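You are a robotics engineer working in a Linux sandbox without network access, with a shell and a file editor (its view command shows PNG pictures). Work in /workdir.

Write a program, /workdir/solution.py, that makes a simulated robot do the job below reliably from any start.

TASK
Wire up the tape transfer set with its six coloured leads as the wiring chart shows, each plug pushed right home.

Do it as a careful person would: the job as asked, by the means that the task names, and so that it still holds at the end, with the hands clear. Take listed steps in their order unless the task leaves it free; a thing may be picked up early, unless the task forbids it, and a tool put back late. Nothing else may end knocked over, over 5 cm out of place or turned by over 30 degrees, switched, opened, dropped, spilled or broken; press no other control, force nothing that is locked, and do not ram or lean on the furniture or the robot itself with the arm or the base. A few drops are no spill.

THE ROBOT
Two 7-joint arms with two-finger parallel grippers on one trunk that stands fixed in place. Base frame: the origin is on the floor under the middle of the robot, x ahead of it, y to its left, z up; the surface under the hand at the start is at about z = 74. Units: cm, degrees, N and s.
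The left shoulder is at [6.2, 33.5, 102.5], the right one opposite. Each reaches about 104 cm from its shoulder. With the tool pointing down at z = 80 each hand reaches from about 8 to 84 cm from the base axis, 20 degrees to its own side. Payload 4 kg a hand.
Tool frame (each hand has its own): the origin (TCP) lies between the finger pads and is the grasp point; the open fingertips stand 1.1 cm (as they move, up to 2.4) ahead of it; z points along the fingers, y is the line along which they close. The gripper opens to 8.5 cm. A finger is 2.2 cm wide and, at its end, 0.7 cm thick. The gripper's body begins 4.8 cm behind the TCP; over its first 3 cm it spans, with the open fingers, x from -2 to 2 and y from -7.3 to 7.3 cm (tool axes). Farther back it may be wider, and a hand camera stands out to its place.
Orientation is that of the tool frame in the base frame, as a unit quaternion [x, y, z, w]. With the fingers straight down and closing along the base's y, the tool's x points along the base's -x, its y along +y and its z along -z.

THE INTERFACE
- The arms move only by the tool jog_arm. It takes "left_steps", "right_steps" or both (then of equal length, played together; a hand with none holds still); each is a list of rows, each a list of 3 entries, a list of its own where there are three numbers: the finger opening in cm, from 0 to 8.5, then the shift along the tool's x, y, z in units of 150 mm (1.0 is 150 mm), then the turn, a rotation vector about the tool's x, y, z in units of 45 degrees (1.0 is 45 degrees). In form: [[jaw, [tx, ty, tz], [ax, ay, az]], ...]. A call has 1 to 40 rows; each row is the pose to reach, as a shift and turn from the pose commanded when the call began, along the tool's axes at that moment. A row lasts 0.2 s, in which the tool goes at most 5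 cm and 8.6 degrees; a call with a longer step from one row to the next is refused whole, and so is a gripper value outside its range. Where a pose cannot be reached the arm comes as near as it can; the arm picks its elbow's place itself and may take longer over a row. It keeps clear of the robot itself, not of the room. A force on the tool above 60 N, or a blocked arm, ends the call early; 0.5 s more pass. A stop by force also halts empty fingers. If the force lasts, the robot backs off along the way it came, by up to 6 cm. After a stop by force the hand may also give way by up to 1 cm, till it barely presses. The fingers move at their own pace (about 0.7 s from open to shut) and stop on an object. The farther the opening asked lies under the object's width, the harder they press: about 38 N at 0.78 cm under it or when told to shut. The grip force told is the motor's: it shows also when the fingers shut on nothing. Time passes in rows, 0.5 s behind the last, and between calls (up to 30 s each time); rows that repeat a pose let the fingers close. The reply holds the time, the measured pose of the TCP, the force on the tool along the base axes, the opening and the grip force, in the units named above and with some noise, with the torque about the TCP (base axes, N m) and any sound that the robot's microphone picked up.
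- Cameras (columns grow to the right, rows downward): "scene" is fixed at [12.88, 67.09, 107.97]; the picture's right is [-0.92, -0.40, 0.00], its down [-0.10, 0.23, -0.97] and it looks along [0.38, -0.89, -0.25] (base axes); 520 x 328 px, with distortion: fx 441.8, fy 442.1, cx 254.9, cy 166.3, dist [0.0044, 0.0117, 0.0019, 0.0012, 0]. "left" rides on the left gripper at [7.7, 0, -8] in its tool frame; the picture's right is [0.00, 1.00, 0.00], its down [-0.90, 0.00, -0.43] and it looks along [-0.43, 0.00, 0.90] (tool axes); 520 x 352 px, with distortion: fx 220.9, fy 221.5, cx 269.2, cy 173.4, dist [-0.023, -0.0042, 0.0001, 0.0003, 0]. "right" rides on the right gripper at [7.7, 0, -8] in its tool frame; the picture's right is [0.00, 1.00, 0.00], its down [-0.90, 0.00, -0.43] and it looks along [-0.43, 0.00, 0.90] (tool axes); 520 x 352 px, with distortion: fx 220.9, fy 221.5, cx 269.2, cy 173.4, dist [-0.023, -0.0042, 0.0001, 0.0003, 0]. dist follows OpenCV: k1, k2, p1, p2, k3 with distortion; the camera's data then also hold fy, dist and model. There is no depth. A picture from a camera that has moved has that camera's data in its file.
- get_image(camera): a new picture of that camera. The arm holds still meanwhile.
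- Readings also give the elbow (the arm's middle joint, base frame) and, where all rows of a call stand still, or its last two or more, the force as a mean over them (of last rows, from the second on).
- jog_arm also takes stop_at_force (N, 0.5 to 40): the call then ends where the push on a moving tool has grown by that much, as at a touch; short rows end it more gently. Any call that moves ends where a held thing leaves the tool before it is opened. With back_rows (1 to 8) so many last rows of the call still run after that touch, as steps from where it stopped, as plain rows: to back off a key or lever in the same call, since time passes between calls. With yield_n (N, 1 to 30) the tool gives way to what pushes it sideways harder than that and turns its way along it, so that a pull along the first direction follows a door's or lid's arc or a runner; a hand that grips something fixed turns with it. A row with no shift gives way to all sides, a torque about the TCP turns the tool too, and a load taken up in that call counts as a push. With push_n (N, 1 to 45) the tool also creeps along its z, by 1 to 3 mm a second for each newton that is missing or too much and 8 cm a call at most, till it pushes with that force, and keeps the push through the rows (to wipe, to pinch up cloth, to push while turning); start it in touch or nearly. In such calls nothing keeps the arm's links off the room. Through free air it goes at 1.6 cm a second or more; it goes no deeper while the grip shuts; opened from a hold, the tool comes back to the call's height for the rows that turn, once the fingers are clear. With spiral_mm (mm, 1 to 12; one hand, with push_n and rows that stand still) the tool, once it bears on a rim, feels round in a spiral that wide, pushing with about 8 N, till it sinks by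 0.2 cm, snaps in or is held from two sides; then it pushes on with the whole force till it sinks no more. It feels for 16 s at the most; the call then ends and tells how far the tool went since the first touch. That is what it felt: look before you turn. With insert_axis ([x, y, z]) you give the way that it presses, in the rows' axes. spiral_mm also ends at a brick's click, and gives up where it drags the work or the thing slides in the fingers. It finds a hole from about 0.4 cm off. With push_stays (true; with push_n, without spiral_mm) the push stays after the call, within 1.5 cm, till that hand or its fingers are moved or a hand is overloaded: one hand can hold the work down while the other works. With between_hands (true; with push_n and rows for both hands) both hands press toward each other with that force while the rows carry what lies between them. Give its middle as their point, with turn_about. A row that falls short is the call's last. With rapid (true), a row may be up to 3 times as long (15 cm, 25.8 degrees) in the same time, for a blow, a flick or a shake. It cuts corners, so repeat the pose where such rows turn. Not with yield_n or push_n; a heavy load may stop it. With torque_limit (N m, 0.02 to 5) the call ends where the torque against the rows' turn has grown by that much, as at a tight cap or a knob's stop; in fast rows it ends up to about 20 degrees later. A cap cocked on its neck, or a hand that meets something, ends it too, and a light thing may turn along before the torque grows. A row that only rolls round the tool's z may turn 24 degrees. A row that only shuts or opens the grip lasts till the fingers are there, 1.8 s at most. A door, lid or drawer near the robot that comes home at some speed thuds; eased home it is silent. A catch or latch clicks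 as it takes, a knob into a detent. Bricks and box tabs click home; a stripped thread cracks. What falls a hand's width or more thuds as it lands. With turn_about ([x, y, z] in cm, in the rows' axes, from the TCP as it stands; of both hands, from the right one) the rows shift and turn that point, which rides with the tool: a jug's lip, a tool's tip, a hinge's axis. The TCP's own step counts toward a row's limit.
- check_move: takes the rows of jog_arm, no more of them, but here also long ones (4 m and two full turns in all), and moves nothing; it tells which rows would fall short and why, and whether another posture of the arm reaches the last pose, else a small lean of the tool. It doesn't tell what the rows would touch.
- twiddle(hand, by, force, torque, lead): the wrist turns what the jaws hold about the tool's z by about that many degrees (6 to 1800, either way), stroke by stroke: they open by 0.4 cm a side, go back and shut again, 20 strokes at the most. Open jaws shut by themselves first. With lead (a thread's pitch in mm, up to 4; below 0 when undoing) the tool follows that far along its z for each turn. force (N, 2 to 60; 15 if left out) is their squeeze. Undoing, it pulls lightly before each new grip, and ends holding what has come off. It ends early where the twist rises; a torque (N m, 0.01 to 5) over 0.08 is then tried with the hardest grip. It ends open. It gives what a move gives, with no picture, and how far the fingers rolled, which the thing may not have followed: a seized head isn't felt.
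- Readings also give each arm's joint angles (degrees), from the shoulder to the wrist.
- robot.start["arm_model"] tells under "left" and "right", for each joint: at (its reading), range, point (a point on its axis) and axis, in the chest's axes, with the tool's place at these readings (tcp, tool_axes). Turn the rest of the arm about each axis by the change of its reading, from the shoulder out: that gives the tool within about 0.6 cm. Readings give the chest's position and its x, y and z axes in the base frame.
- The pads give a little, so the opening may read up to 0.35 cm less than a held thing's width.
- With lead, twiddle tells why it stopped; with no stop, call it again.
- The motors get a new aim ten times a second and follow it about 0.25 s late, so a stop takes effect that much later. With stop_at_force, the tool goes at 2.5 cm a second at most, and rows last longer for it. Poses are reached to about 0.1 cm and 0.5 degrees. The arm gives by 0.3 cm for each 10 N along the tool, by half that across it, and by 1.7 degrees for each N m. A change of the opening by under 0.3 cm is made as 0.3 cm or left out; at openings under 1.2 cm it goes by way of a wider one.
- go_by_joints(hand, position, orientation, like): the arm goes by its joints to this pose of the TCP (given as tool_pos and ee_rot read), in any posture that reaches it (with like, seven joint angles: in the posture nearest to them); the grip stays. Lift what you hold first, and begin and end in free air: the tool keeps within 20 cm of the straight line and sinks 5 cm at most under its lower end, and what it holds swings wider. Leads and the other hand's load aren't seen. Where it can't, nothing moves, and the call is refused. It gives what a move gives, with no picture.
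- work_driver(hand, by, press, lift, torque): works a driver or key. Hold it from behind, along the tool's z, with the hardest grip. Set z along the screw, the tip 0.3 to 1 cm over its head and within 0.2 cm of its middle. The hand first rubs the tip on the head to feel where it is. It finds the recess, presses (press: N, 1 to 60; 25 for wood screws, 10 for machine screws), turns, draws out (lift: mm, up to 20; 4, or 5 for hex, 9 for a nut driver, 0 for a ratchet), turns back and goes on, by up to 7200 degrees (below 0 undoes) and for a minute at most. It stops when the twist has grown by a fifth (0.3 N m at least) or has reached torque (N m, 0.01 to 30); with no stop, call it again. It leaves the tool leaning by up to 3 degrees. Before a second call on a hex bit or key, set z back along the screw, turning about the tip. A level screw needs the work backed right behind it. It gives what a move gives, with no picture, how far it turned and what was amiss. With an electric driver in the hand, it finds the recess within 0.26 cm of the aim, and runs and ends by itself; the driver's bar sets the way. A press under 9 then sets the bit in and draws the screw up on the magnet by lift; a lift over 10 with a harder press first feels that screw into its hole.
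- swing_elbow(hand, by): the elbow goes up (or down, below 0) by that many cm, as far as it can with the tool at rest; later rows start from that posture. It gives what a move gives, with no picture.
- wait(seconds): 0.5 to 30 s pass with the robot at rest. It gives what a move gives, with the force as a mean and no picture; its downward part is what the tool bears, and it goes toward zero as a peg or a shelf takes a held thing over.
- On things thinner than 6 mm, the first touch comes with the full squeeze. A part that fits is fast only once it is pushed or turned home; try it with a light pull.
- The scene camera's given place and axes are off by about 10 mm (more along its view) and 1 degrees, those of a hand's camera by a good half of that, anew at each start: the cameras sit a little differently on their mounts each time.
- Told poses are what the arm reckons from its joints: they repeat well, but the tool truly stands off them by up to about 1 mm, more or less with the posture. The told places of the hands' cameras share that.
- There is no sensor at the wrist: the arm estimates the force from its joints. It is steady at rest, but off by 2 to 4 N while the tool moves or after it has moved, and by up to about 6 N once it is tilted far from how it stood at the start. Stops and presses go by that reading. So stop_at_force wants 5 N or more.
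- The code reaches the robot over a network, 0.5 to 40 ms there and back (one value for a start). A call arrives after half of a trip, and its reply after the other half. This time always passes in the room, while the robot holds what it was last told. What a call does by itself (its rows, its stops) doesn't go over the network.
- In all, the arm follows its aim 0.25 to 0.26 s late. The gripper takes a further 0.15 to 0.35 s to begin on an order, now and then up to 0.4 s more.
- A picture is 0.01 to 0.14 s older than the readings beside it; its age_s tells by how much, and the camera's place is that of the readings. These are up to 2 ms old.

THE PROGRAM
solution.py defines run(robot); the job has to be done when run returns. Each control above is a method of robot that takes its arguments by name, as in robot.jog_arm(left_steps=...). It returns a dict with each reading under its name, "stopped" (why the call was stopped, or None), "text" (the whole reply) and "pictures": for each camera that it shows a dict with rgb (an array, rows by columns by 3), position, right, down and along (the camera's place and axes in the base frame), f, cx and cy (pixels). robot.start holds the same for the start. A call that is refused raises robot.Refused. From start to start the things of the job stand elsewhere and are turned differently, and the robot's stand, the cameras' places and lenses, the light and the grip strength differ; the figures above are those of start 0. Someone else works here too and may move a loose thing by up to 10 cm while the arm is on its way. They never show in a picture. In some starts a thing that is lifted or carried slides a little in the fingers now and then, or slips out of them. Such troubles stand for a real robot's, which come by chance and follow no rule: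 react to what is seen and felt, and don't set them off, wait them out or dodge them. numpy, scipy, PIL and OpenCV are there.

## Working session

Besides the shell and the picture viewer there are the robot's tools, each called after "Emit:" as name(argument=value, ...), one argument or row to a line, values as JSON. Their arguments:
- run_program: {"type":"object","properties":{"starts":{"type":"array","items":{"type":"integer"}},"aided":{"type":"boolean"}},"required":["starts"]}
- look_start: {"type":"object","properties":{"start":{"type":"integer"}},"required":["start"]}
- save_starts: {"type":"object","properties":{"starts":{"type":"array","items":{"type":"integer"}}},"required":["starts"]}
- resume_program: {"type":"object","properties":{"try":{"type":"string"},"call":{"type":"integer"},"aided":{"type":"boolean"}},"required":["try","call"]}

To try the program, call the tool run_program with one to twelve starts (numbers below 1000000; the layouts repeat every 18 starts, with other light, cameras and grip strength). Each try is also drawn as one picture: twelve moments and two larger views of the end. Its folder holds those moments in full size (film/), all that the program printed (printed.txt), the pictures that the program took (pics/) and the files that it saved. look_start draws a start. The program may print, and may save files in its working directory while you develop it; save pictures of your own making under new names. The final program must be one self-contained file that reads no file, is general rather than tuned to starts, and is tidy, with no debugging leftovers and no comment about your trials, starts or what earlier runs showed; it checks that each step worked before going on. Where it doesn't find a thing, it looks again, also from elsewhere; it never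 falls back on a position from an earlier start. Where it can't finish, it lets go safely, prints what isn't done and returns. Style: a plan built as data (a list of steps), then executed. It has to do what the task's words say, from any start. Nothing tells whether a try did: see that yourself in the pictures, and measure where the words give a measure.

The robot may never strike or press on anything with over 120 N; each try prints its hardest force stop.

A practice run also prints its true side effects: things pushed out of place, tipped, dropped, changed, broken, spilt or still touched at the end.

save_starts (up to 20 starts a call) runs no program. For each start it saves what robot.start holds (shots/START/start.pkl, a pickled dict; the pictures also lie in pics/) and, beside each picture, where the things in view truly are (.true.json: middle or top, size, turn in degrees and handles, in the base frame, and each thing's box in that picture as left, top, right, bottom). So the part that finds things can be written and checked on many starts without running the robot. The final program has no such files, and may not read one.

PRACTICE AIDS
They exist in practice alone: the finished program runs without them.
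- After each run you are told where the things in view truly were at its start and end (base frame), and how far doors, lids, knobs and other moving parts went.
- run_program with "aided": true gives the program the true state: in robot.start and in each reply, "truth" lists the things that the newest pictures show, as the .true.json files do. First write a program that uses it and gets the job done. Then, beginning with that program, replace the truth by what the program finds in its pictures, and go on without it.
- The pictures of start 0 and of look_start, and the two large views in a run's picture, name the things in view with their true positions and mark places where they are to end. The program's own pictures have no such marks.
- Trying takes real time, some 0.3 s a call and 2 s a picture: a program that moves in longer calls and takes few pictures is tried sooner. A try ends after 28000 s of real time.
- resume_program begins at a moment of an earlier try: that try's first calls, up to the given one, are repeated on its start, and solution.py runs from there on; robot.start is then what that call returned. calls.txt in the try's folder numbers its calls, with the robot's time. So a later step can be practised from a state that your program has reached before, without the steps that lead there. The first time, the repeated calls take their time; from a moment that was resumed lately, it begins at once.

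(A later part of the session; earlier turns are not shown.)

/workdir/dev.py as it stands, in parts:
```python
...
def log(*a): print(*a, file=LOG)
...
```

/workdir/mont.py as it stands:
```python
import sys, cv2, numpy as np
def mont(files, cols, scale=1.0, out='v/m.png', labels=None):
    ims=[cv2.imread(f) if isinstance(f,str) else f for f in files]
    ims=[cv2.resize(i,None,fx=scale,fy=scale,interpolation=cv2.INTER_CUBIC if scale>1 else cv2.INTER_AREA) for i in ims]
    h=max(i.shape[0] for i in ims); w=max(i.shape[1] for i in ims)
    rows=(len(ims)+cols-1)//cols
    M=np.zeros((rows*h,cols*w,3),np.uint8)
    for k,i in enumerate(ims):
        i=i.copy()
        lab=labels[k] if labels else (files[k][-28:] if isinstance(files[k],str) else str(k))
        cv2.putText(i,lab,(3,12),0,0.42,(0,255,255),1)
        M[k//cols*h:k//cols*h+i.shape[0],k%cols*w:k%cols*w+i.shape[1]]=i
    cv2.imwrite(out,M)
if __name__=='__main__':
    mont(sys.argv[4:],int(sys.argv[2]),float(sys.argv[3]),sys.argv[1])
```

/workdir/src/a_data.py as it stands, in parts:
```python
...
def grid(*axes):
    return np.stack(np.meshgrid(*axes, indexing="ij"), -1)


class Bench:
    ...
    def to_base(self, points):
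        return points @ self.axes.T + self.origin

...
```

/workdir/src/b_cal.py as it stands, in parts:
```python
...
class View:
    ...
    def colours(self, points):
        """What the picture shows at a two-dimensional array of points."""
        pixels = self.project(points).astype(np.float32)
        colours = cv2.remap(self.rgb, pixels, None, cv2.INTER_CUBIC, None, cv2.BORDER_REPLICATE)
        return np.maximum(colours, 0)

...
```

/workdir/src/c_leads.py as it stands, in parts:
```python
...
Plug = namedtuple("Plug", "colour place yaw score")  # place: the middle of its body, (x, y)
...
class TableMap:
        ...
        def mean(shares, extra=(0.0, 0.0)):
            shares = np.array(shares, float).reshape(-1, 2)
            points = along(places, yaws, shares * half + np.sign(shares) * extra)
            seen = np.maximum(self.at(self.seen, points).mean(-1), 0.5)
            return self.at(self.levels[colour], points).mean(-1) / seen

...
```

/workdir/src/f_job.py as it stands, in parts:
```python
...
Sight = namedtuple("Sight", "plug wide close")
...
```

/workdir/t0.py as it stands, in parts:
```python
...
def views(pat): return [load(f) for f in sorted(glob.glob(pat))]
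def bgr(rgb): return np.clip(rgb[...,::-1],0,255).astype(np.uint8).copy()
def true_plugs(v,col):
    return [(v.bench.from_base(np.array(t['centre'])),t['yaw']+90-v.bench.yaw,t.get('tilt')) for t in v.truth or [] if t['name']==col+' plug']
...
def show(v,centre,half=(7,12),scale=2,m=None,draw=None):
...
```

View /workdir/v/m.png

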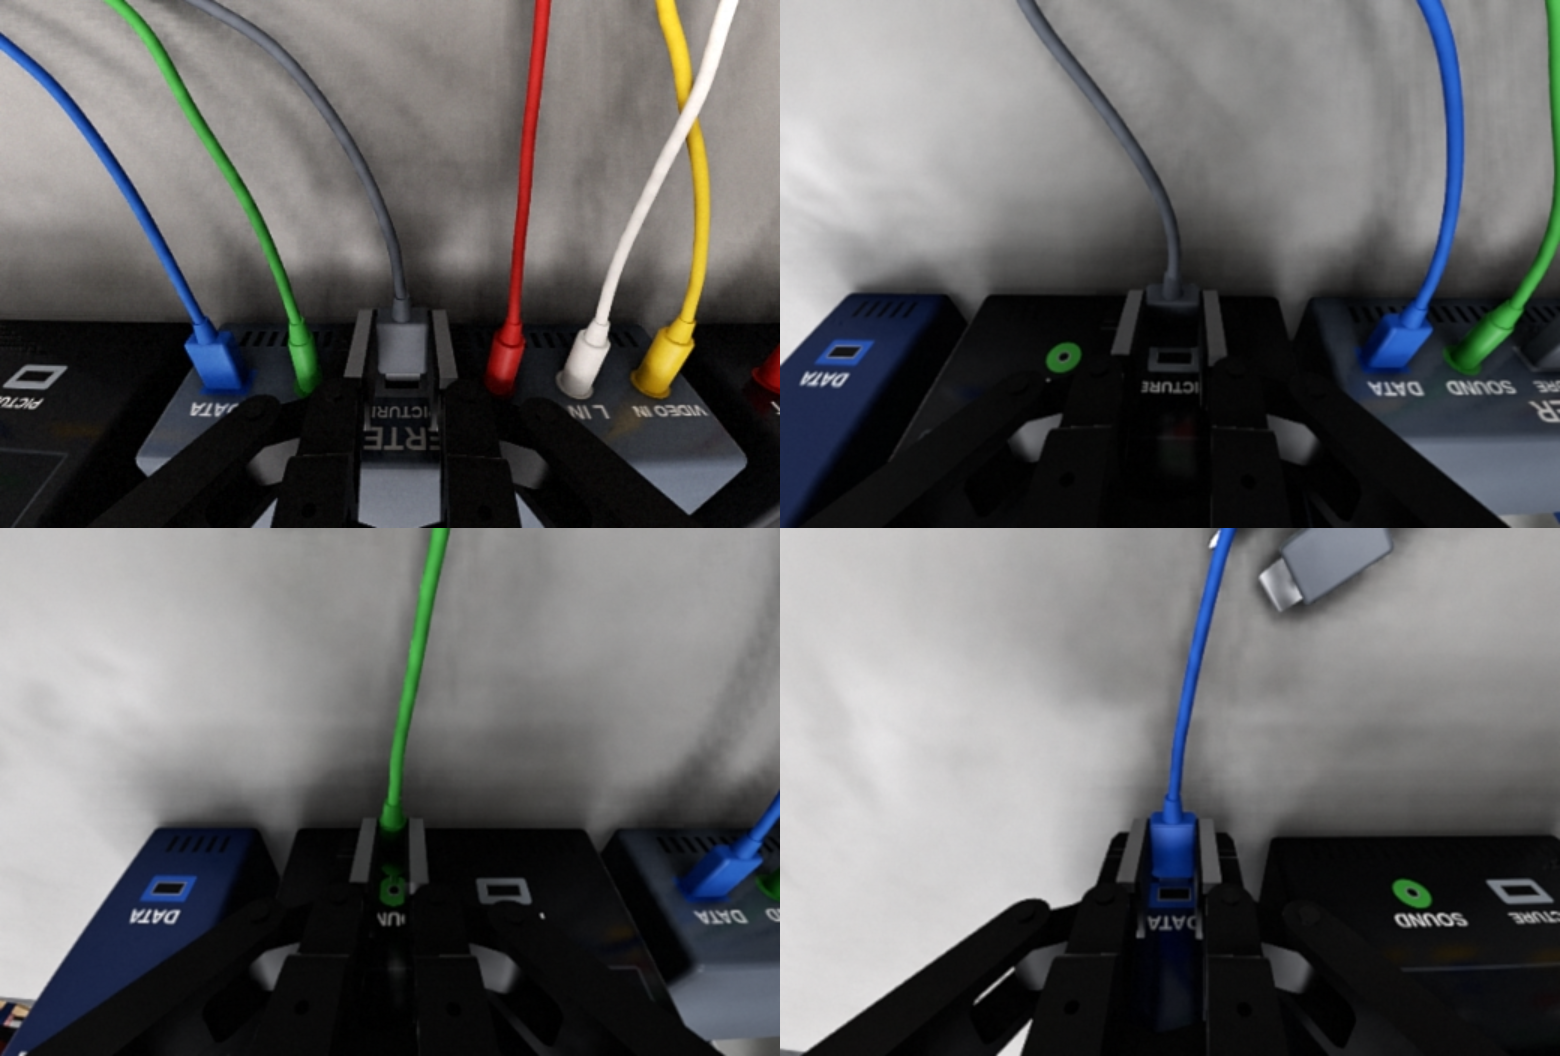

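```bash
cd /workdir && cat > sum.sh <<'E'
#!/bin/bash
# sum.sh run 'step regex' : compact log of one step
awk -v pat="$2" '/^STEP/{p=($0 ~ pat)} p' runs/$1/out.txt | grep -v "^    [lr] \(travel\|park\|settle\|let_go\|take\|push_home\)\|loose_plugs\|^ < \(shift\|plug_with\|rake\)\|^>> locate" | sed -e 's/Sight(\(Plug([^)]*)\), \., \.)/\1/g; s/  */ /g; s/^ \(hindrance\|plugging_grip\|carrying_grip\|cord_grip\|laying_pose\|aim_at\|take\) .* -> / \1 -> /' | tr '\n' '|' | sed -e 's/| LOOK \([0-9]*\) [a-z_]*/ #\1/g' | tr '|' '\n' | cut -c1-${3:-170}
E
chmod +x sum.sh; ./sum.sh 013_start20 "yellow., .right"; ./sum.sh 013_start30 "plug_in ..red., .left"
```

```text
STEP plug_in ('yellow', 'right') t 577.7 calls None #75 #76
 < locate [yellow, right] -> Plug(yellow, [-10.66 -40.09], -93.24, 1.00)
 plugging_grip -> Grip(right, [-10.62 -39.45 76.53 -93.24 8. 0. ], 2.20)
 hindrance -> cord
>> shift [Plug(yellow, [-10.66 -40.09], -93.24, 1.00), right, [-13.66 -40.09], 0]
 hindrance -> cord
 carrying_grip -> Grip(right, [-10.64 -39.79 76.85 -93.24 0. 0. ], 2.20)
 laying_pose -> [-16. -37.79 76.85 -90. 0. 0. ] #77
 aim_at -> Grip(right, [-10.67 -40.01 76.85 -93. 0. 0. ], 2.20)
 take -> True
 r carry [-16. -37.79 79.35 -90. 0. 0. ] e [ 0.07 -0.02 0.09 -0.61 0.16 0. ] F [-1.3 0.8 -0.7] w 1.08 q t 604.7
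 r carry [-16. -37.79 77. -90. -0. 0. ] e [ 0.04 0.04 0.1 -0.61 0.16 -0.16] F [0.2 2. 0.2] w 1.08 q t 606.4 #78 #79
 < locate [yellow, right] -> Plug(yellow, [-16.22 -38.53], -115.01, 1.00)
 plugging_grip -> Grip(right, [ -15.95 -37.95 76.53 -115.01 8. 0. ], 2.20)
 hindrance -> cord
>> shift [Plug(yellow, [-16.22 -38.53], -115.01, 1.00), right, [-19.22 -38.53], 1]
 hindrance -> cord
 carrying_grip -> Grip(right, [ -16.09 -38.26 76.85 -115.01 0. 0. ], 2.20)
 laying_pose -> [ -15.92 -37.24 76.85 -105. 0. 0. ] #80
 aim_at -> Grip(right, [ -16.18 -38.55 76.85 -114.31 0. 0. ], 2.20)
 take -> True
 r carry [ -15.92 -37.24 79.35 -105. 0. 0. ] e [ 0.04 0.05 -0.03 0.24 -0.02 0.16] F [-0.1 -0. -0.3] w 1.16 q t 632.4
 r carry [ -15.92 -37.24 77. -105. -0. 0. ] e [ 0.02 0.04 -0.03 0.24 -0.02 0.16] F [-1. -0.5 -0.4] w 1.16 q t 634.0 #81 #82
 < locate [yellow, right] -> Plug(yellow, [-15.89 -37.35], -105.15, 1.00)
 plugging_grip -> Grip(right, [ -15.72 -36.74 76.53 -105.15 8. 0. ], 2.20)
 hindrance -> cord
>> shift [Plug(yellow, [-15.89 -37.35], -105.15, 1.00), right, [-18.89 -37.35], 2]
 hindrance -> cord
 cord_grip -> None #83 #84
 < locate [yellow, right] -> Plug(yellow, [-15.85 -37.35], -105.15, 1.00)
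 plugging_grip -> Grip(right, [ -15.69 -36.74 76.53 -105.15 8. 0. ], 2.20)
 hindrance -> cord
>> shift [Plug(yellow, [-15.85 -37.35], -105.15, 1.00), right, [-18.85 -37.35], 3]
 hindrance -> cord
 carrying_grip -> Grip(right, [ -15.78 -37.06 76.85 -105.15 0. 0. ], 2.20)
 laying_pose -> [ -15.92 -36.06 76.85 -105. 0. 0. ] #85
 aim_at -> Grip(right, [ -15.84 -37.3 76.85 -104.2 0. 0. ], 2.20)
 take -> True
 r carry [ -15.92 -36.06 79.35 -105. 0. 0. ] e [ 0.03 0.08 0.06 0.33 -0.02 0.16] F [ 0.6 -0.2 -1.2] w 1.2 q t 662.8
 r carry [ -15.92 -36.06 77. -105. -0. 0. ] e [-0. 0.07 0.02 0.24 -0.02 0.16] F [0.4 1.8 0.3] w 1.2 q t 664.5 #86 #87
 < locate [yellow, right] -> Plug(yellow, [-15.78 -36.9 ], -98.63, 1.00)
 plugging_grip -> Grip(right, [-15.68 -36.27 76.53 -98.63 8. 0. ], 2.20)
 hindrance -> cord
>> shift [Plug(yellow, [-15.78 -36.9 ], -98.63, 1.00), right, [-18.78 -36.9 ], 4]
 hindrance -> cord
 carrying_grip -> Grip(right, [-15.73 -36.6 76.85 -98.63 0. 0. ], 2.20)
 laying_pose -> [ -15.92 -36.61 76.85 -105. 0. 0. ] #88
 aim_at -> Grip(right, [-15.78 -36.81 76.85 -98.73 0. 0. ], 2.20)
 take -> True
 r carry [ -15.92 -36.61 79.35 -105. 0. 0. ] e [-0. 0.01 -0.07 0.08 -0.02 0.16] F [2.2 0.2 1.1] w 1.16 q t 690.6
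 r carry [ -15.92 -36.61 77. -105. -0. 0. ] e [ 0.06 -0.04 -0.06 0.08 -0.02 0.16] F [-0.3 1.9 0.5] w 1.16 q t 692.2 #89 #90
 < locate [yellow, right] -> Plug(yellow, [-15.91 -37.08], -97.11, 1.00)
 plugging_grip -> Grip(right, [-15.83 -36.45 76.53 -97.11 8. 0. ], 2.20)
 hindrance -> cord
>> shift [Plug(yellow, [-15.91 -37.08], -97.11, 1.00), right, [-18.91 -37.08], 5]
 hindrance -> cord
 cord_grip -> None #91 #92
 < locate [yellow, right] -> Plug(yellow, [-15.92 -37.06], -97.19, 1.00)
 plugging_grip -> Grip(right, [-15.84 -36.43 76.53 -97.19 8. 0. ], 2.20)
 hindrance -> cord
>> shift [Plug(yellow, [-15.92 -37.06], -97.19, 1.00), right, [-18.92 -37.06], 6]
 hindrance -> cord
 carrying_grip -> Grip(right, [-15.88 -36.76 76.85 -97.19 0. 0. ], 2.20)
 laying_pose -> [-16. -37.76 76.85 -90. 0. 0. ] #93
 aim_at -> Grip(right, [-15.87 -36.99 76.85 -96.9 0. 0. ], 2.20)
 take -> True
 r carry [-16. -37.76 79.35 -90. 0. 0. ] e [-0. 0.05 0.04 0.03 0.32 0. ] F [-0.7 0.8 -1. ] w 1.16 q t 722.9
 r carry [-16. -37.76 77. -90. -0. 0. ] e [-0.03 0.08 -0.03 0.03 0.32 0. ] F [-0.2 1. 0. ] w 1.16 q t 724.5
NOTDONE plug_in ('yellow', 'right') took 150

STEP plug_in ('red', 'left') t 363.7 calls None #59 #60
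 < locate [red, left] -> Plug(red, [-19.89 9.51], 81.25, 0.99)
 plugging_grip -> None
>> shift [Plug(red, [-19.89 9.51], 81.25, 0.99), left, [-19.89 9.51], 0]
 hindrance -> nothing
 carrying_grip -> Grip(left, [-19.88 9.55 76.53 81.25 -8. 0. ], 2.20)
 laying_pose -> [-19.99 9.55 76.53 75. -8. 0. ] #61
 aim_at -> Grip(left, [-19.53 9.51 76.53 80.05 -8. 0. ], 2.20)
 take -> True
 l carry [-19.99 9.55 79.03 75. -8. 0. ] e [ 0.03 -0.05 -0.04 0.4 -0.05 0.28] F [ 1.1 -0.3 0. ] w 1.15 q t 384.4
 l carry [-19.99 9.55 76.68 75. -8. 0. ] e [-0.01 -0.03 0. 0.23 -0.14 0.34] F [ 0.6 -0. 1.7] w 1.15 q t 386.1 #62 #63
 < locate [red, left] -> Plug(red, [-20.13 9.54], 74.90, 0.99)
 plugging_grip -> None
>> shift [Plug(red, [-20.13 9.54], 74.90, 0.99), left, [-20.13 9.54], 1]
 hindrance -> nothing
 carrying_grip -> Grip(left, [-20.12 9.57 76.53 74.9 -8. 0. ], 2.20)
 laying_pose -> [-19.99 9.57 76.53 75. -8. 0. ] #64
 aim_at -> Grip(left, [-19.81 9.51 76.53 74.15 -8. 0. ], 2.20)
 take -> True
 l carry [-19.99 9.57 79.03 75. -8. 0. ] e [ 0.06 0.01 0.02 -0.24 -0.05 0.23] F [ 1.4 -1.1 0. ] w 1.15 q t 409.0
 l carry [-19.99 9.57 76.68 75. -8. 0. ] e [ 0.04 0.02 -0.04 -0.25 0.02 0.32] F [ 1.3 -0.5 1.2] w 1.15 q t 410.7 #65 #66
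 < locate [red, left] -> Plug(red, [-20.12 9.45], 76.40, 0.98)
 plugging_grip -> None
>> shift [Plug(red, [-20.12 9.45], 76.40, 0.98), left, [-20.12 9.45], 2]
 hindrance -> nothing
 cord_grip -> Grip(right, [-21.4 4.32 76.4 -99.6 0. 0. ], 1.80)
 laying_pose -> [ -21.41 4.35 76.4 -101. 0. 0. ]
 take -> True
 r carry [ -21.41 4.35 78.9 -101. 0. 0. ] e [ 0.05 -0.07 0. 0.45 -0.1 0.23] F [1.3 0.7 0.9] w 0.33 q t 439.7
 r carry [ -21.41 4.35 76.55 -101. -0. 0. ] e [ 0.05 -0.04 -0.02 0.45 -0.1 0.23] F [1.5 0.4 1.4] w 0.33 q t 441.4 #67 #68
 < locate [red, left] -> Plug(red, [-20.38 9.49], 79.06, 0.99)
 plugging_grip -> None
>> shift [Plug(red, [-20.38 9.49], 79.06, 0.99), left, [-20.38 9.49], 3]
 hindrance -> nothing
 carrying_grip -> Grip(left, [-20.37 9.53 76.53 79.06 -8. 0. ], 2.20)
 laying_pose -> [-19.99 9.52 76.53 75. -8. 0. ] #69
 aim_at -> Grip(left, [-20.02 9.49 76.53 77.77 -8. 0. ], 2.20)
 take -> True
 l carry [-19.99 9.52 79.03 75. -8. 0. ] e [ 0.01 0.05 0.03 0.25 -0.35 0.06] F [0.4 0.1 0.3] w 1.18 q t 474.1
 l carry [-19.99 9.52 76.68 75. -8. 0. ] e [-0.02 0. 0. 0.25 -0.35 0.06] F [ 0.7 -0.9 1. ] w 1.18 q t 475.8 #70 #71
 < locate [red, left] -> Plug(red, [-20.17 9.46], 75.36, 0.99)
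 plugging_grip -> None
>> shift [Plug(red, [-20.17 9.46], 75.36, 0.99), left, [-20.17 9.46], 4]
 hindrance -> nothing
 carrying_grip -> Grip(left, [-20.16 9.49 76.53 75.36 -8. 0. ], 2.20)
 laying_pose -> [-19.99 9.49 76.53 75. -8. 0. ] #72
 aim_at -> Grip(left, [-19.79 9.47 76.53 73.92 -8. 0. ], 2.20)
 take -> True
 l carry [-19.99 9.49 79.03 75. -8. 0. ] e [ 0.09 0.03 0.05 -0.08 0.04 0.17] F [1.1 0.8 0. ] w 1.18 q t 499.5
 l carry [-19.99 9.49 76.68 75. -8. 0. ] e [-0.01 0.03 0.02 -0.18 0.11 0.26] F [ 1.2 -0.1 2.1] w 1.18 q t 501.2 #73 #74
 < locate [red, left] -> Plug(red, [-20.02 9.5 ], 75.38, 0.99)
 plugging_grip -> None
>> shift [Plug(red, [-20.02 9.5 ], 75.38, 0.99), left, [-20.02 9.5 ], 5]
 hindrance -> nothing
 cord_grip -> Grip(right, [ -21.57 3.2 76.4 -100.62 0. 0. ], 1.80)
 laying_pose -> [ -21.6 3.21 76.4 -101. 0. 0. ]
 take -> True
 r carry [ -21.6 3.21 78.9 -101. 0. 0. ] e [-0.02 0.07 0.04 0.13 0.07 0.09] F [ 1.6 -0.2 1.2] w 0.33 q t 530.5
 r carry [ -21.6 3.21 76.55 -101. -0. 0. ] e [-0.03 0.06 0.07 0.13 0.07 0.09] F [ 2.3 -0. 2.3] w 0.33 q t 532.2 #75 #76
 < locate [red, left] -> Plug(red, [-20.33 9.61], 77.47, 0.99)
 plugging_grip -> None
>> shift [Plug(red, [-20.33 9.61], 77.47, 0.99), left, [-20.33 9.61], 6]
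 hindrance -> nothing
 carrying_grip -> Grip(left, [-20.32 9.64 76.53 77.47 -8. 0. ], 2.20)
 laying_pose -> [-19.99 9.64 76.53 75. -8. 0. ] #77
 aim_at -> Grip(left, [-19.95 9.63 76.53 76.22 -8. 0. ], 2.20)
 take -> True
 l carry [-19.99 9.64 79.03 75. -8. 0. ] e [ 0.01 0. -0.03 0.24 0.11 0.29] F [ 0.8 -0.5 0.7] w 1.15 q t 565.5
 l carry [-19.99 9.64 76.68 75. -8. 0. ] e [-0.03 0.02 -0.01 0.22 0.09 0.45] F [ 1.5 -0.8 1.9] w 1.15 q t 567.2
NOTDONE plug_in ('red', 'left') took 206
```

```bash
cd /workdir && cat > /tmp/a.py <<'E'
exec(open('t0.py').read())
ims=[]
for n in (75,76,81,82):
    v=views('runs/013_start20/snap_%03d_*'%n)[0]
    ims.append(show(v,(-16,-38),(12,12),1.5))
cv2.imwrite('v/m.png',np.vstack([np.hstack(ims[:2]),np.hstack(ims[2:])]))
E
python /tmp/a.py | cut -c1-220; ./sum.sh 013_start18 "plug_in ..gre.*, .right" 130 | grep -v "^ r \|laying\|hindrance -> nothing" | head -70
```

```text
STEP plug_in ('grey', 'right') t 795.2 calls None #99 #100 #101 #102 #103 #104 #105
 < locate [grey, right] -> Plug(grey, [-36.25 -12.32], -100.47, 0.65)
 plugging_grip -> Grip(right, [ -36.07 -11.37 76.61 -100.47 16. 0. ], 3.00)
 hindrance -> cord
>> shift [Plug(grey, [-36.25 -12.32], -100.47, 0.65), right, [-36.25 -12.32], 0]
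 hindrance -> cord
 carrying_grip -> Grip(right, [ -36.19 -12.02 76.85 -100.47 0. 0. ], 3.00)
 aim_at -> None #107 #108 #109
 < locate [grey, right] -> Plug(grey, [-36.22 8.87], 101.80, 0.63)
 plugging_grip -> None
>> shift [Plug(grey, [-36.22 8.87], 101.80, 0.63), right, [-36.22 8.87], 1]
 carrying_grip -> Grip(right, [ -36.16 8.57 76.4 -258.2 0. 0. ], 3.00)
 aim_at -> None #111 #112 #113
 < locate [grey, right] -> Plug(grey, [-36.27 -12.77], 98.14, 0.72)
 plugging_grip -> None
>> shift [Plug(grey, [-36.27 -12.77], 98.14, 0.72), right, [-36.27 -12.77], 2]
 cord_grip -> Grip(left, [-35.72 -20.43 76.4 90.14 0. 0. ], 1.80)
 take -> False #114 #115 #116
 < locate [grey, right] -> Plug(grey, [-36.27 7.93], 100.40, 0.71)
 plugging_grip -> None
>> shift [Plug(grey, [-36.27 7.93], 100.40, 0.71), right, [-36.27 7.93], 3]
 carrying_grip -> Grip(right, [ -36.22 7.63 76.4 -259.6 0. 0. ], 3.00)
 aim_at -> None #118 #119 #120
 < locate [grey, right] -> Plug(grey, [-36.27 -13.04], 98.40, 0.80)
 plugging_grip -> None
>> shift [Plug(grey, [-36.27 -13.04], 98.40, 0.80), right, [-36.27 -13.04], 4]
 hindrance -> cord
 carrying_grip -> Grip(right, [ -36.23 -13.34 76.85 -261.6 0. 0. ], 3.00)
 aim_at -> None #122 #123 #124
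 < locate [grey, right] -> Plug(grey, [-36.26 7.83], 100.75, 0.70)
 plugging_grip -> None
>> shift [Plug(grey, [-36.26 7.83], 100.75, 0.70), right, [-36.26 7.83], 5]
 cord_grip -> Grip(right, [-35.83 -0.41 76.4 -91.25 0. 0. ], 1.80)
 take -> False #125 #126 #127
 < locate [grey, right] -> Plug(grey, [-36.27 -13.83], 98.99, 0.80)
 plugging_grip -> None
>> shift [Plug(grey, [-36.27 -13.83], 98.99, 0.80), right, [-36.27 -13.83], 6]
 carrying_grip -> Grip(right, [ -36.22 -14.13 76.4 -261.01 0. 0. ], 3.00)
 aim_at -> None
NOTDONE plug_in ('grey', 'right') took 178

STEP plug_in ('green', 'right') t 973.3 calls None #129 #130
 < locate [green, right] -> Plug(green, [-20.35 -65.07], -82.29, 0.98)
 plugging_grip -> Grip(right, [-20.48 -64.11 76.61 -82.29 16. 0. ], 2.00)
 aim_at -> Grip(right, [-20.44 -64.08 76.61 -83.07 16. 0. ], 2.00)
 take -> True
>> plug_with [Grip(right, [-20.44 -64.08 76.61 -83.07 16. 0. ], 2.00), green, monitor SOUND]
 push_home [right, [ -3.71 -45.6 80.13 0. 16. 0. ], 1.40] -> False
 < locate [green, right] -> Plug(green, [-14.94 -51.76], -50.65, 0.99)
 plugging_grip -> None
>> shift [Plug(green, [-14.94 -51.76], -50.65, 0.99), right, [-17.94 -51.76], 1]
 carrying_grip -> Grip(right, [-15.13 -51.53 76.4 -50.65 0. 0. ], 2.00)
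 aim_at -> Grip(right, [-15.09 -51.47 76.4 -50.72 0. 0. ], 2.00)
 take -> True
 < locate [green, right] -> Plug(green, [-14.17 -54.83], -44.94, 0.98)
 plugging_grip -> None
>> shift [Plug(green, [-14.17 -54.83], -44.94, 0.98), right, [-17.17 -54.83], 2]
 cord_grip -> Grip(right, [-19.34 -49.14 76.4 -48.94 0. 0. ], 1.80)
 take -> True
 < locate [green, right] -> Plug(green, [-13.99 -56.84], -43.12, 0.99)
 plugging_grip -> Grip(right, [-14.7 -56.18 76.61 -43.12 16. 0. ], 2.00)
 aim_at -> Grip(right, [-14.61 -56.18 76.61 -43.36 16. 0. ], 2.00)
 take -> True
>> plug_with [Grip(right, [-14.61 -56.18 76.61 -43.36 16. 0. ], 2.00), green, monitor SOUND]
 push_home [right, [ -3.71 -45.6 80.14 0. 16. 0. ], 1.40] -> False
 < locate [green, right] -> Plug(green, [-13.05 -52.55], -38.72, 0.96)
 plugging_grip -> None
>> shift [Plug(green, [-13.05 -52.55], -38.72, 0.96), right, [-16.05 -52.55], 4]
 carrying_grip -> Grip(right, [-13.29 -52.36 76.4 -38.72 0. 0. ], 2.00)
 aim_at -> Grip(right, [-13.23 -52.29 76.4 -38.93 0. 0. ], 2.00)
```

View /workdir/v/m.png

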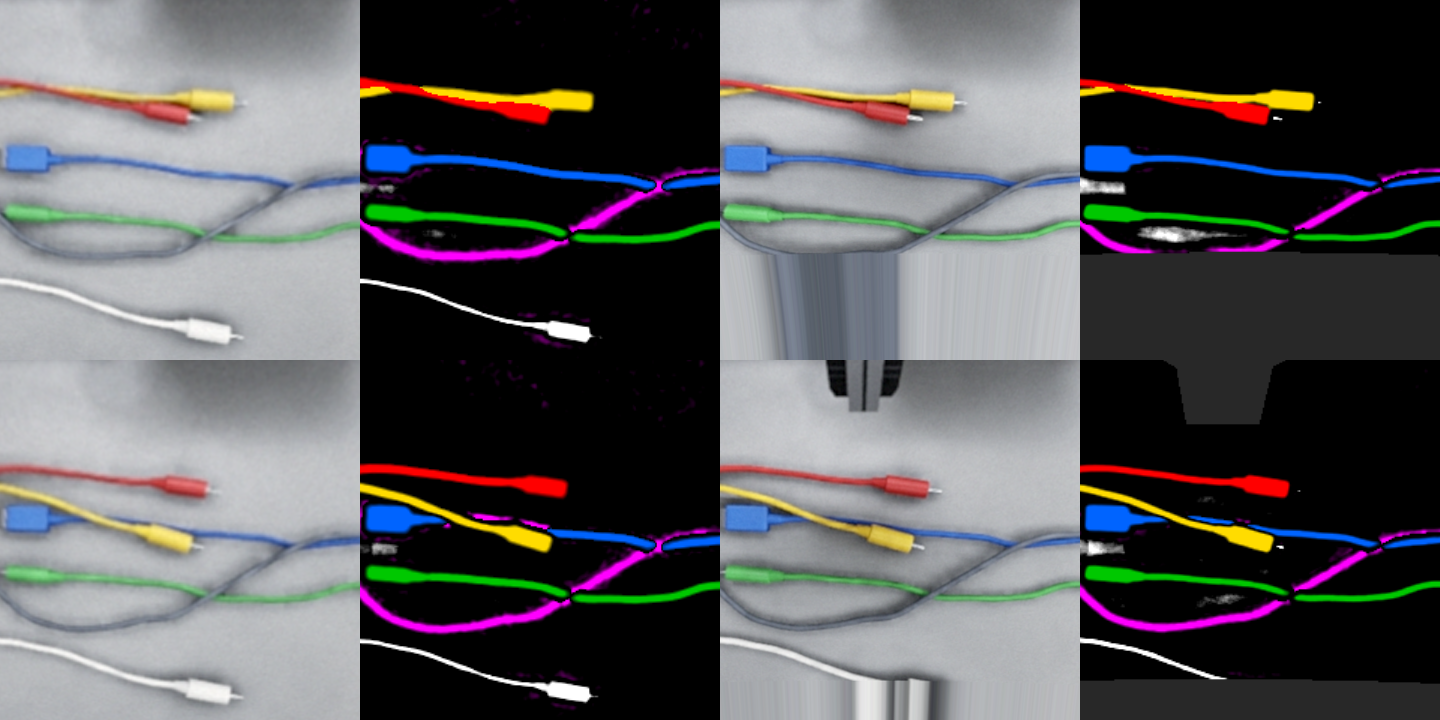

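```bash
cd /workdir && cat > /tmp/a.py <<'E'
exec(open('t0.py').read())
last=None
for v in views('runs/013_start18/snap_*')[14:108]:
    t=[(p[0].round(1).tolist(),round(p[1])) for p in true_plugs(v,'grey')]
    if t and t!=last: print(v.tag,t); last=t
ims=[]
for n in (99,102,103,104):
    v=views('runs/013_start18/snap_%03d_*'%n)[0]
    ims.append(cv2.resize(bgr(v.rgb),None,fx=1.4,fy=1.4))
cv2.imwrite('v/m.png',np.vstack([np.hstack(ims[:2]),np.hstack(ims[2:])]))
E
python /tmp/a.py | cut -c1-120 | awk 'NR%2==0' | head -40; grep "DONE" runs/013_start18/out.txt | tr '\n' ';' | sed 's/DONE //g; s/took //g' | cut -c1-1200
```

```text
18_017_map_from [([-7.3, -28.2, 74.5], 81), ([-12.1, -76.1, 74.5], -90)]
18_060_held [([-14.0, -24.6, 74.6], 118), ([-11.8, -72.1, 74.5], 266)]
18_067_held [([-16.7, -19.2, 74.7], 97), ([-11.6, -67.1, 74.5], -86)]
18_075_held [([-17.0, -19.3, 74.7], 99), ([-11.6, -67.1, 74.5], -86)]
18_088_map_from [([-9.3, -20.9, 91.7], -17), ([-15.8, -46.2, 74.9], -72)]
18_090_aim_at [([-14.6, -20.8, 74.7], -12), ([-15.1, -45.2, 74.7], -17)]
18_095_map_from [([-13.9, -20.6, 74.7], 21), ([-12.1, -50.0, 74.6], 3)]
18_099_map_from [([-14.7, -19.6, 74.6], -16), ([-1.3, -23.6, 78.1], 0)]
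find_sockets () 82;pull_aside ('grey',) 42;pull_aside ('blue',) 42;pull_aside ('green',) 53;draw_out ('grey',) 41;draw_out ('blue',) 5;draw_out ('green',) 5;draw_out ('red',) 5;draw_out ('white',) 6;draw_out ('yellow',) 5;plug_in ('red', 'left') 45;plug_in ('white', 'left') 43;plug_in ('yellow', 'left') 40;plug_in ('yellow', 'right') 71;plug_in ('white', 'right') 85;plug_in ('red', 'right') 44;plug_in ('blue', 'left') 64;plug_in ('green', 'left') 48;plug_in ('grey', 'left') 68;NOTplug_in ('grey', 'right') 178;NOTplug_in ('green', 'right') 236;plug_in ('blue', 'right') 40;clear_hands () 8;
```

View /workdir/v/m.png

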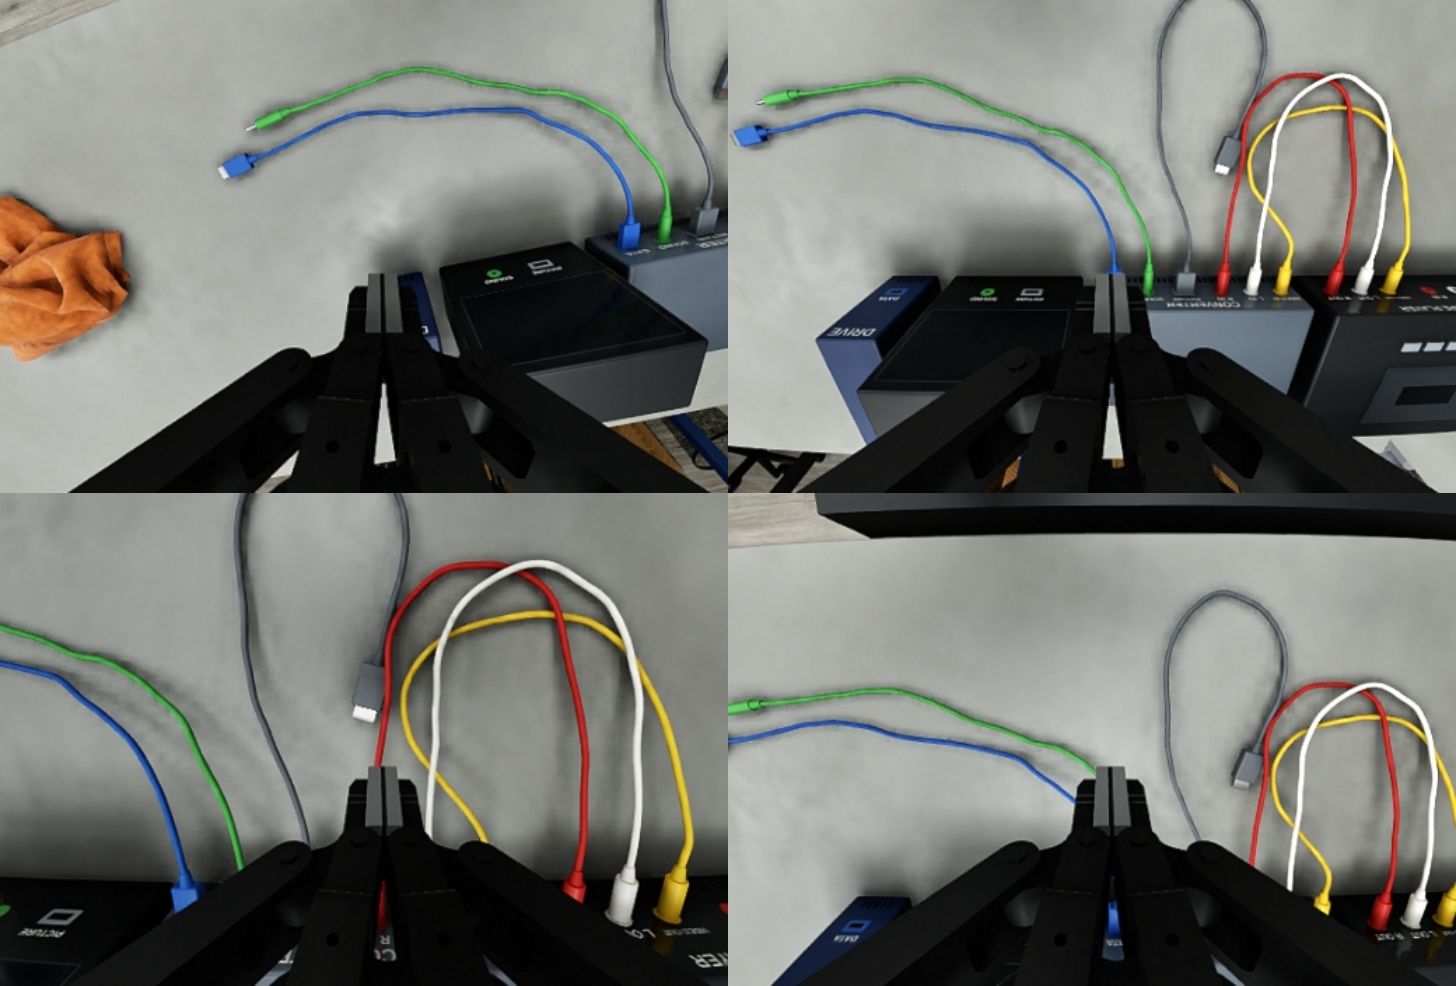

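```bash
cd /workdir && awk '/LOOK 85 /{p=1} /LOOK 91 /{p=0} p' runs/013_start18/out.txt | grep -v "settle\|push_home  " | cut -c1-175 | sed 's/  */ /g' ; grep -A1 "LOOK 10[2-4] " runs/013_start18/out.txt | grep loose | cut -c1-300; cat > /tmp/a.py <<'E'
exec(open('t0.py').read())
ims=[]
for n in (85,86,87,88,89,90):
    v=views('runs/013_start18/snap_%03d_*'%n)[0]
    ims.append(bgr(v.rgb))
cv2.imwrite('v/m.png',np.vstack([np.hstack(ims[:3]),np.hstack(ims[3:])]))
E
python /tmp/a.py
```

```text
 LOOK 85 map_from
 loose_plugs [., blue] -> [Plug(blue, [-15.16 -27.87], 89.90, 0.45)]
 < locate [blue, left] -> Sight(Plug(blue, [-15.16 -27.87], 89.90, 0.45), ., .)
 plugging_grip [Plug(blue, [-15.16 -27.87], 89.90, 0.45), left, converter DATA] -> Grip(left, [-15.16 -28.5 76.53 89.9 8. 0. ], 2.65)
 hindrance [Plug(blue, [-15.16 -27.87], 89.90, 0.45)] -> nothing
 l travel [-15.16 -28.5 82.53 89.9 8. 0. ] e [-0.16 -0.04 -0.04 -0.3 0.11 0.35] F [-1. 1.2 -0.2] w 2.66 q t 642.1
 LOOK 86 aim_at
 aim_at [Grip(left, [-15.16 -28.5 76.53 89.9 8. 0. ], 2.65), Plug(blue, [-15.16 -27.87], 89.90, 0.45)] -> Grip(left, [-15.13 -28.49 76.53 90. 8. 0. ], 
 l take [-15.13 -28.49 78.03 90. 8. 0. ] e [-0.18 0.02 -0.1 -0.41 0.11 0.35] F [ 0.1 0.6 -0.3] w 2.66 q t 643.6
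 l take [-15.13 -28.49 77.08 90. 8. 0. ] e [-0.07 -0.03 0.04 -0.41 0.11 0.35] F [ 0.8 -0. -0.7] w 2.66 q t 647.5
 l take [-15.13 -28.49 76.33 90. 8. 0. ] e [-0.02 -0.09 0.19 -0.42 -0.05 0.19] F [0.2 2.2 1.8] w 2.66 q t 648.8
 l take [-15.13 -28.49 76.58 90. 8. 0. ] e [-0.02 -0.09 0.01 -0.41 0.11 0.35] F [-0.2 1.3 -1. ] w 2.66 q t 649.7
 l take [-15.13 -28.49 76.58 90. 8. 0. ] e [-0.01 -0.09 0.03 -0.41 0.11 0.35] F [-0.3 1.3 -0.7] w 1.7 q t 651.6
 take [Grip(left, [-15.13 -28.49 76.53 90. 8. 0. ], 2.65), 1.65] -> True
>> plug_with [Grip(left, [-15.13 -28.49 76.53 90. 8. 0. ], 2.65), blue, converter DATA]
 l plug_with [ -3.88 -31.3 82.71 0. 8. 0. ] e [ 0. -0.04 0.03 -0.25 0.02 0.13] F [-1.3 1.7 -2.1] w 1.66 q t 658.5
 l plug_with [ -3.38 -31.3 80.21 0. 8. 0. ] e [-0.03 -0.06 -0.02 -0.25 0.02 0.13] F [-0.2 1.2 -0.1] w 1.66 q t 659.8
 LOOK 87 held
 push_home [left, [ -2.88 -31.3 80.21 0. 8. 0. ], 0.90] -> True
 l plug_with [ -2.07 -31.24 80.17 -0.24 8.02 0.24] e [ 0.01 -0. 0.01 0.11 -0.11 -0.12] F [-3.1 -0.3 0.8] w 1.66 q t 672.2
 l let_go [ -2.07 -31.24 80.17 -0.24 8.02 0.24] e [ 0.06 0.09 0.02 0.11 -0.11 -0.12] F [ 0.9 2.3 -0.3] w 2.48 q t 678.1
 l let_go [ -2.07 -31.24 86.17 -0.24 8.02 0.24] e [-0.02 0.05 0.03 0.1 -0.11 -0.24] F [ 0.6 0.2 -0.3] w 2.48 q t 679.2
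 < plug_with [Grip(left, [-15.13 -28.49 76.53 90. 8. 0. ], 2.65), blue, converter DATA] -> True
DONE plug_in ('blue', 'left') took 64

STEP plug_in ('green', 'left') t 679.2 calls None
>> locate [green, left]
 l travel [-11.58 -21.82 98.74 0. -2. 0. ] e [-0.02 0. 0.04 0.43 -0.06 0.01] F [-0.2 -0.2 -0.8] w 0.22 q t 682.4
 LOOK 88 map_from
 loose_plugs [., green] -> [Plug(green, [-23.45 -21.9 ], 96.31, 0.98), Plug(green, [-21.09 -56.57], -84.07, 0.34), Plug(green, [-21.42 -43.57], -76.96, 0.22)]
 l travel [-17.36 -23.89 84.57 0. -12. 0. ] e [-0.06 -0.04 0.03 0.44 -0.06 -0.07] F [ 1. -1.3 -0.7] w 0.18 q t 684.7
 LOOK 89 map_from
 loose_plugs [., green] -> [Plug(green, [-23.51 -21.77], 96.36, 0.99)]
 < locate [green, left] -> Sight(Plug(green, [-23.51 -21.77], 96.36, 0.99), ., .)
 plugging_grip [Plug(green, [-23.51 -21.77], 96.36, 0.99), left, converter SOUND] -> Grip(left, [-23.44 -22.4 76.53 96.36 8. 0. ], 2.00)
 hindrance [Plug(green, [-23.51 -21.77], 96.36, 0.99)] -> nothing
 l travel [-23.44 -22.4 82.53 96.36 8. 0. ] e [ 0. -0.11 0.03 0.3 0.22 0.25] F [ 1.3 0.2 -1.5] w 2.0 q t 689.2
 LOOK 90 aim_at
 aim_at [Grip(left, [-23.44 -22.4 76.53 96.36 8. 0. ], 2.00), Plug(green, [-23.51 -21.77], 96.36, 0.99)] -> Grip(left, [-23.43 -22.47 76.53 96.3 8. 0. ],
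 l take [-23.43 -22.47 78.03 96.3 8. 0. ] e [ 0.04 -0.06 0.06 0.36 0.22 0.25] F [-0.5 1.1 -0.8] w 2.04 q t 690.7
 l take [-23.43 -22.47 77.08 96.3 8. 0. ] e [-0.01 0.06 0.02 -0.08 -0.22 -0.26] F [-1.1 0.7 0.6] w 2.0 q t 694.6
 l take [-23.43 -22.47 76.33 96.3 8. 0. ] e [-0. 0.09 0.22 -0.15 -0.29 -0.17] F [0.3 3.7 4.4] w 2.04 q t 695.9
 l take [-23.43 -22.47 76.6 96.3 8. 0. ] e [-0.01 0.1 -0.05 -0.16 -0.21 -0.26] F [0.2 2.9 1. ] w 2.04 q t 696.8
 l take [-23.43 -22.47 76.6 96.3 8. 0. ] e [-0.01 0.09 -0.03 -0.16 -0.21 -0.26] F [0.3 1.4 0.8] w 1.0 q t 698.7
 take [Grip(left, [-23.43 -22.47 76.53 96.3 8. 0. ], 2.00), 1.00] -> True
>> plug_with [Grip(left, [-23.43 -22.47 76.53 96.3 8. 0. ], 2.00), green, converter SOUND]
 l plug_with [ -4.38 -27.6 82.57 0. 8. 0. ] e [-0.02 0.1 0.02 0.07 0.26 -0.24] F [-0.3 1.2 -0.3] w 1.0 q t 706.5
 l plug_with [ -3.88 -27.6 80.07 0. 8. 0. ] e [ 0.01 0.09 0.07 0.07 0.26 -0.24] F [ 1.1 1.9 -1.4] w 1.0 q t 707.9
   loose_plugs [., grey] -> [Plug(grey, [-14.6  -19.54], -13.25, 0.39)]
   loose_plugs [., grey] -> [Plug(grey, [-14.66 -19.73], -15.47, 0.32)]
   loose_plugs [., grey] -> [Plug(grey, [-36.14  -7.83], 95.20, 0.63), Plug(grey, [-36.18 -52.22], -96.25, 0.60), Plug(grey, [-36.11 -10.98], -92.90, 0.50), Plug(grey, [-14.58 -19.45], -11.79, 0.41), Plug(grey, [-35.77 -15.97], 104.24, 0.34)]
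```

View /workdir/v/m.png

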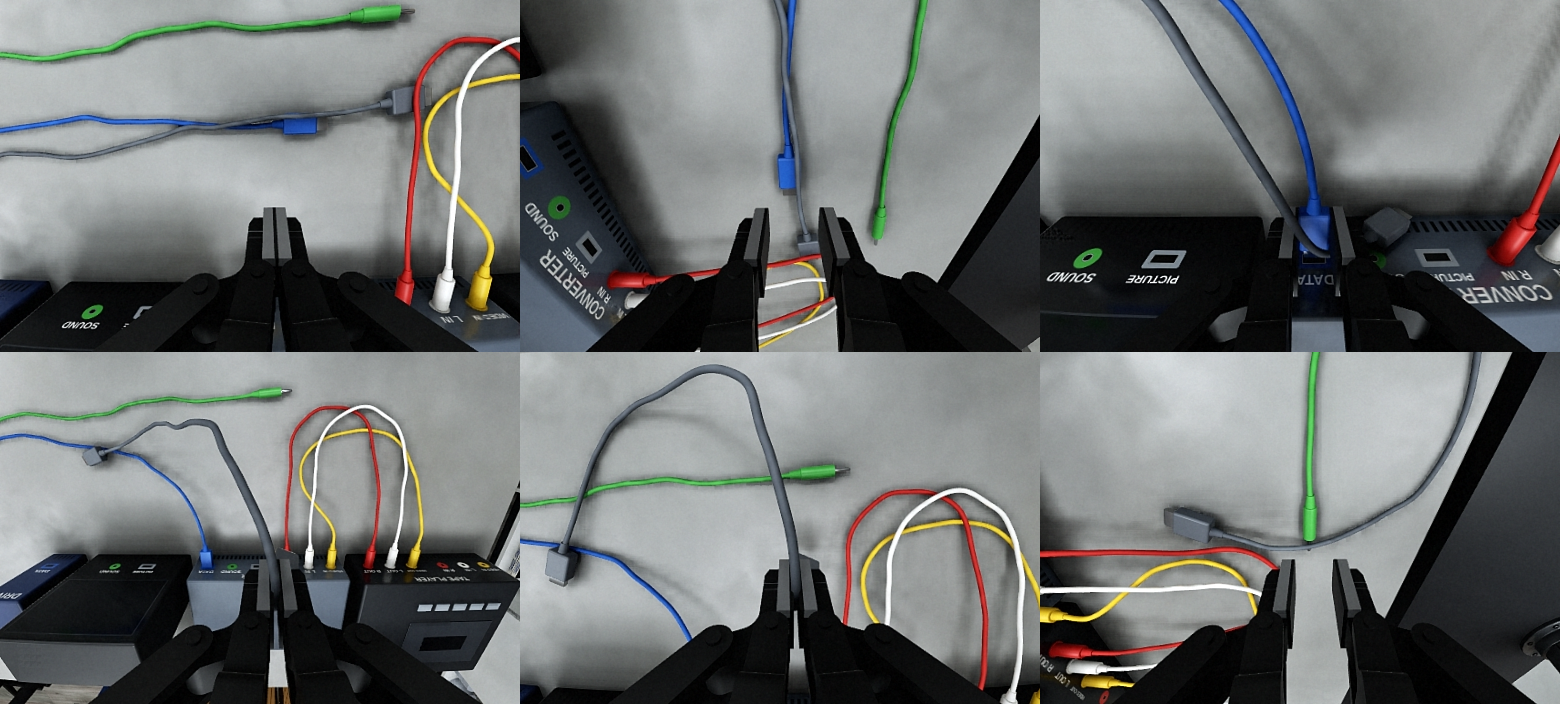

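```bash
cd /workdir && cat > /tmp/a.py <<'E'
exec(open('t0.py').read())
def chans(v,centre,half=(5,7),scale=2.5):
    P=grid(centre[0]+np.arange(half[0],-half[0],-.1/scale),centre[1]+np.arange(half[1],-half[1],-.1/scale),[74.5])[:,:,0]
    rgb=cv2.GaussianBlur(v.colours(v.bench.to_base(P)),(0,0),0.6*scale)+8
    im=bgr(rgb-8)
    rgb/=np.median((rgb/rgb.mean(-1,keepdims=True)).reshape(-1,3),0)
    r,g,b=np.moveaxis(np.log(rgb),-1,0)
    L=np.log(rgb.mean(-1)); L-=np.median(L)
    f=lambda x,s:np.dstack([np.clip(128+x*s,0,255).astype(np.uint8)]*3)
    return np.hstack([im,f(b-r,400),f(2*g-r-b,400),f(L,150)])
ims=[chans(views('runs/013_start18/snap_085_*')[0],(-15,-25)),chans(views('runs/013_start18/snap_103_*')[0],(-15,-20)),chans(views('runs/013_start20/snap_076_*')[0],(-20,-44)),chans(views('runs/013_start20/snap_075_*')[0],(-20,-44))]
cv2.imwrite('v/m.png',np.vstack(ims))
E
python /tmp/a.py; ls runs | tr '\n' ' ' | cut -c1-900; ls shots | tr '\n' ' '
```

```text
002_start0 003_start0 004_start0 005_start0 006_start0 007_start0 009_start0 009_start12 009_start9 010_start0 010_start108 010_start126 010_start18 010_start36 010_start54 010_start72 010_start90 011_start38 011_start46 011_start48 012_start19 012_start20 012_start21 012_start22 012_start23 012_start24 012_start28 012_start29 012_start30 012_start31 012_start32 012_start33 013_start18 013_start20 013_start22 013_start30 
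0 1 10 11 12 13 14 15 16 17 18 19 2 20 21 22 23 24 25 26 27 28 29 3 30 31 32 33 34 35 4 5 6 7 8 9 
```

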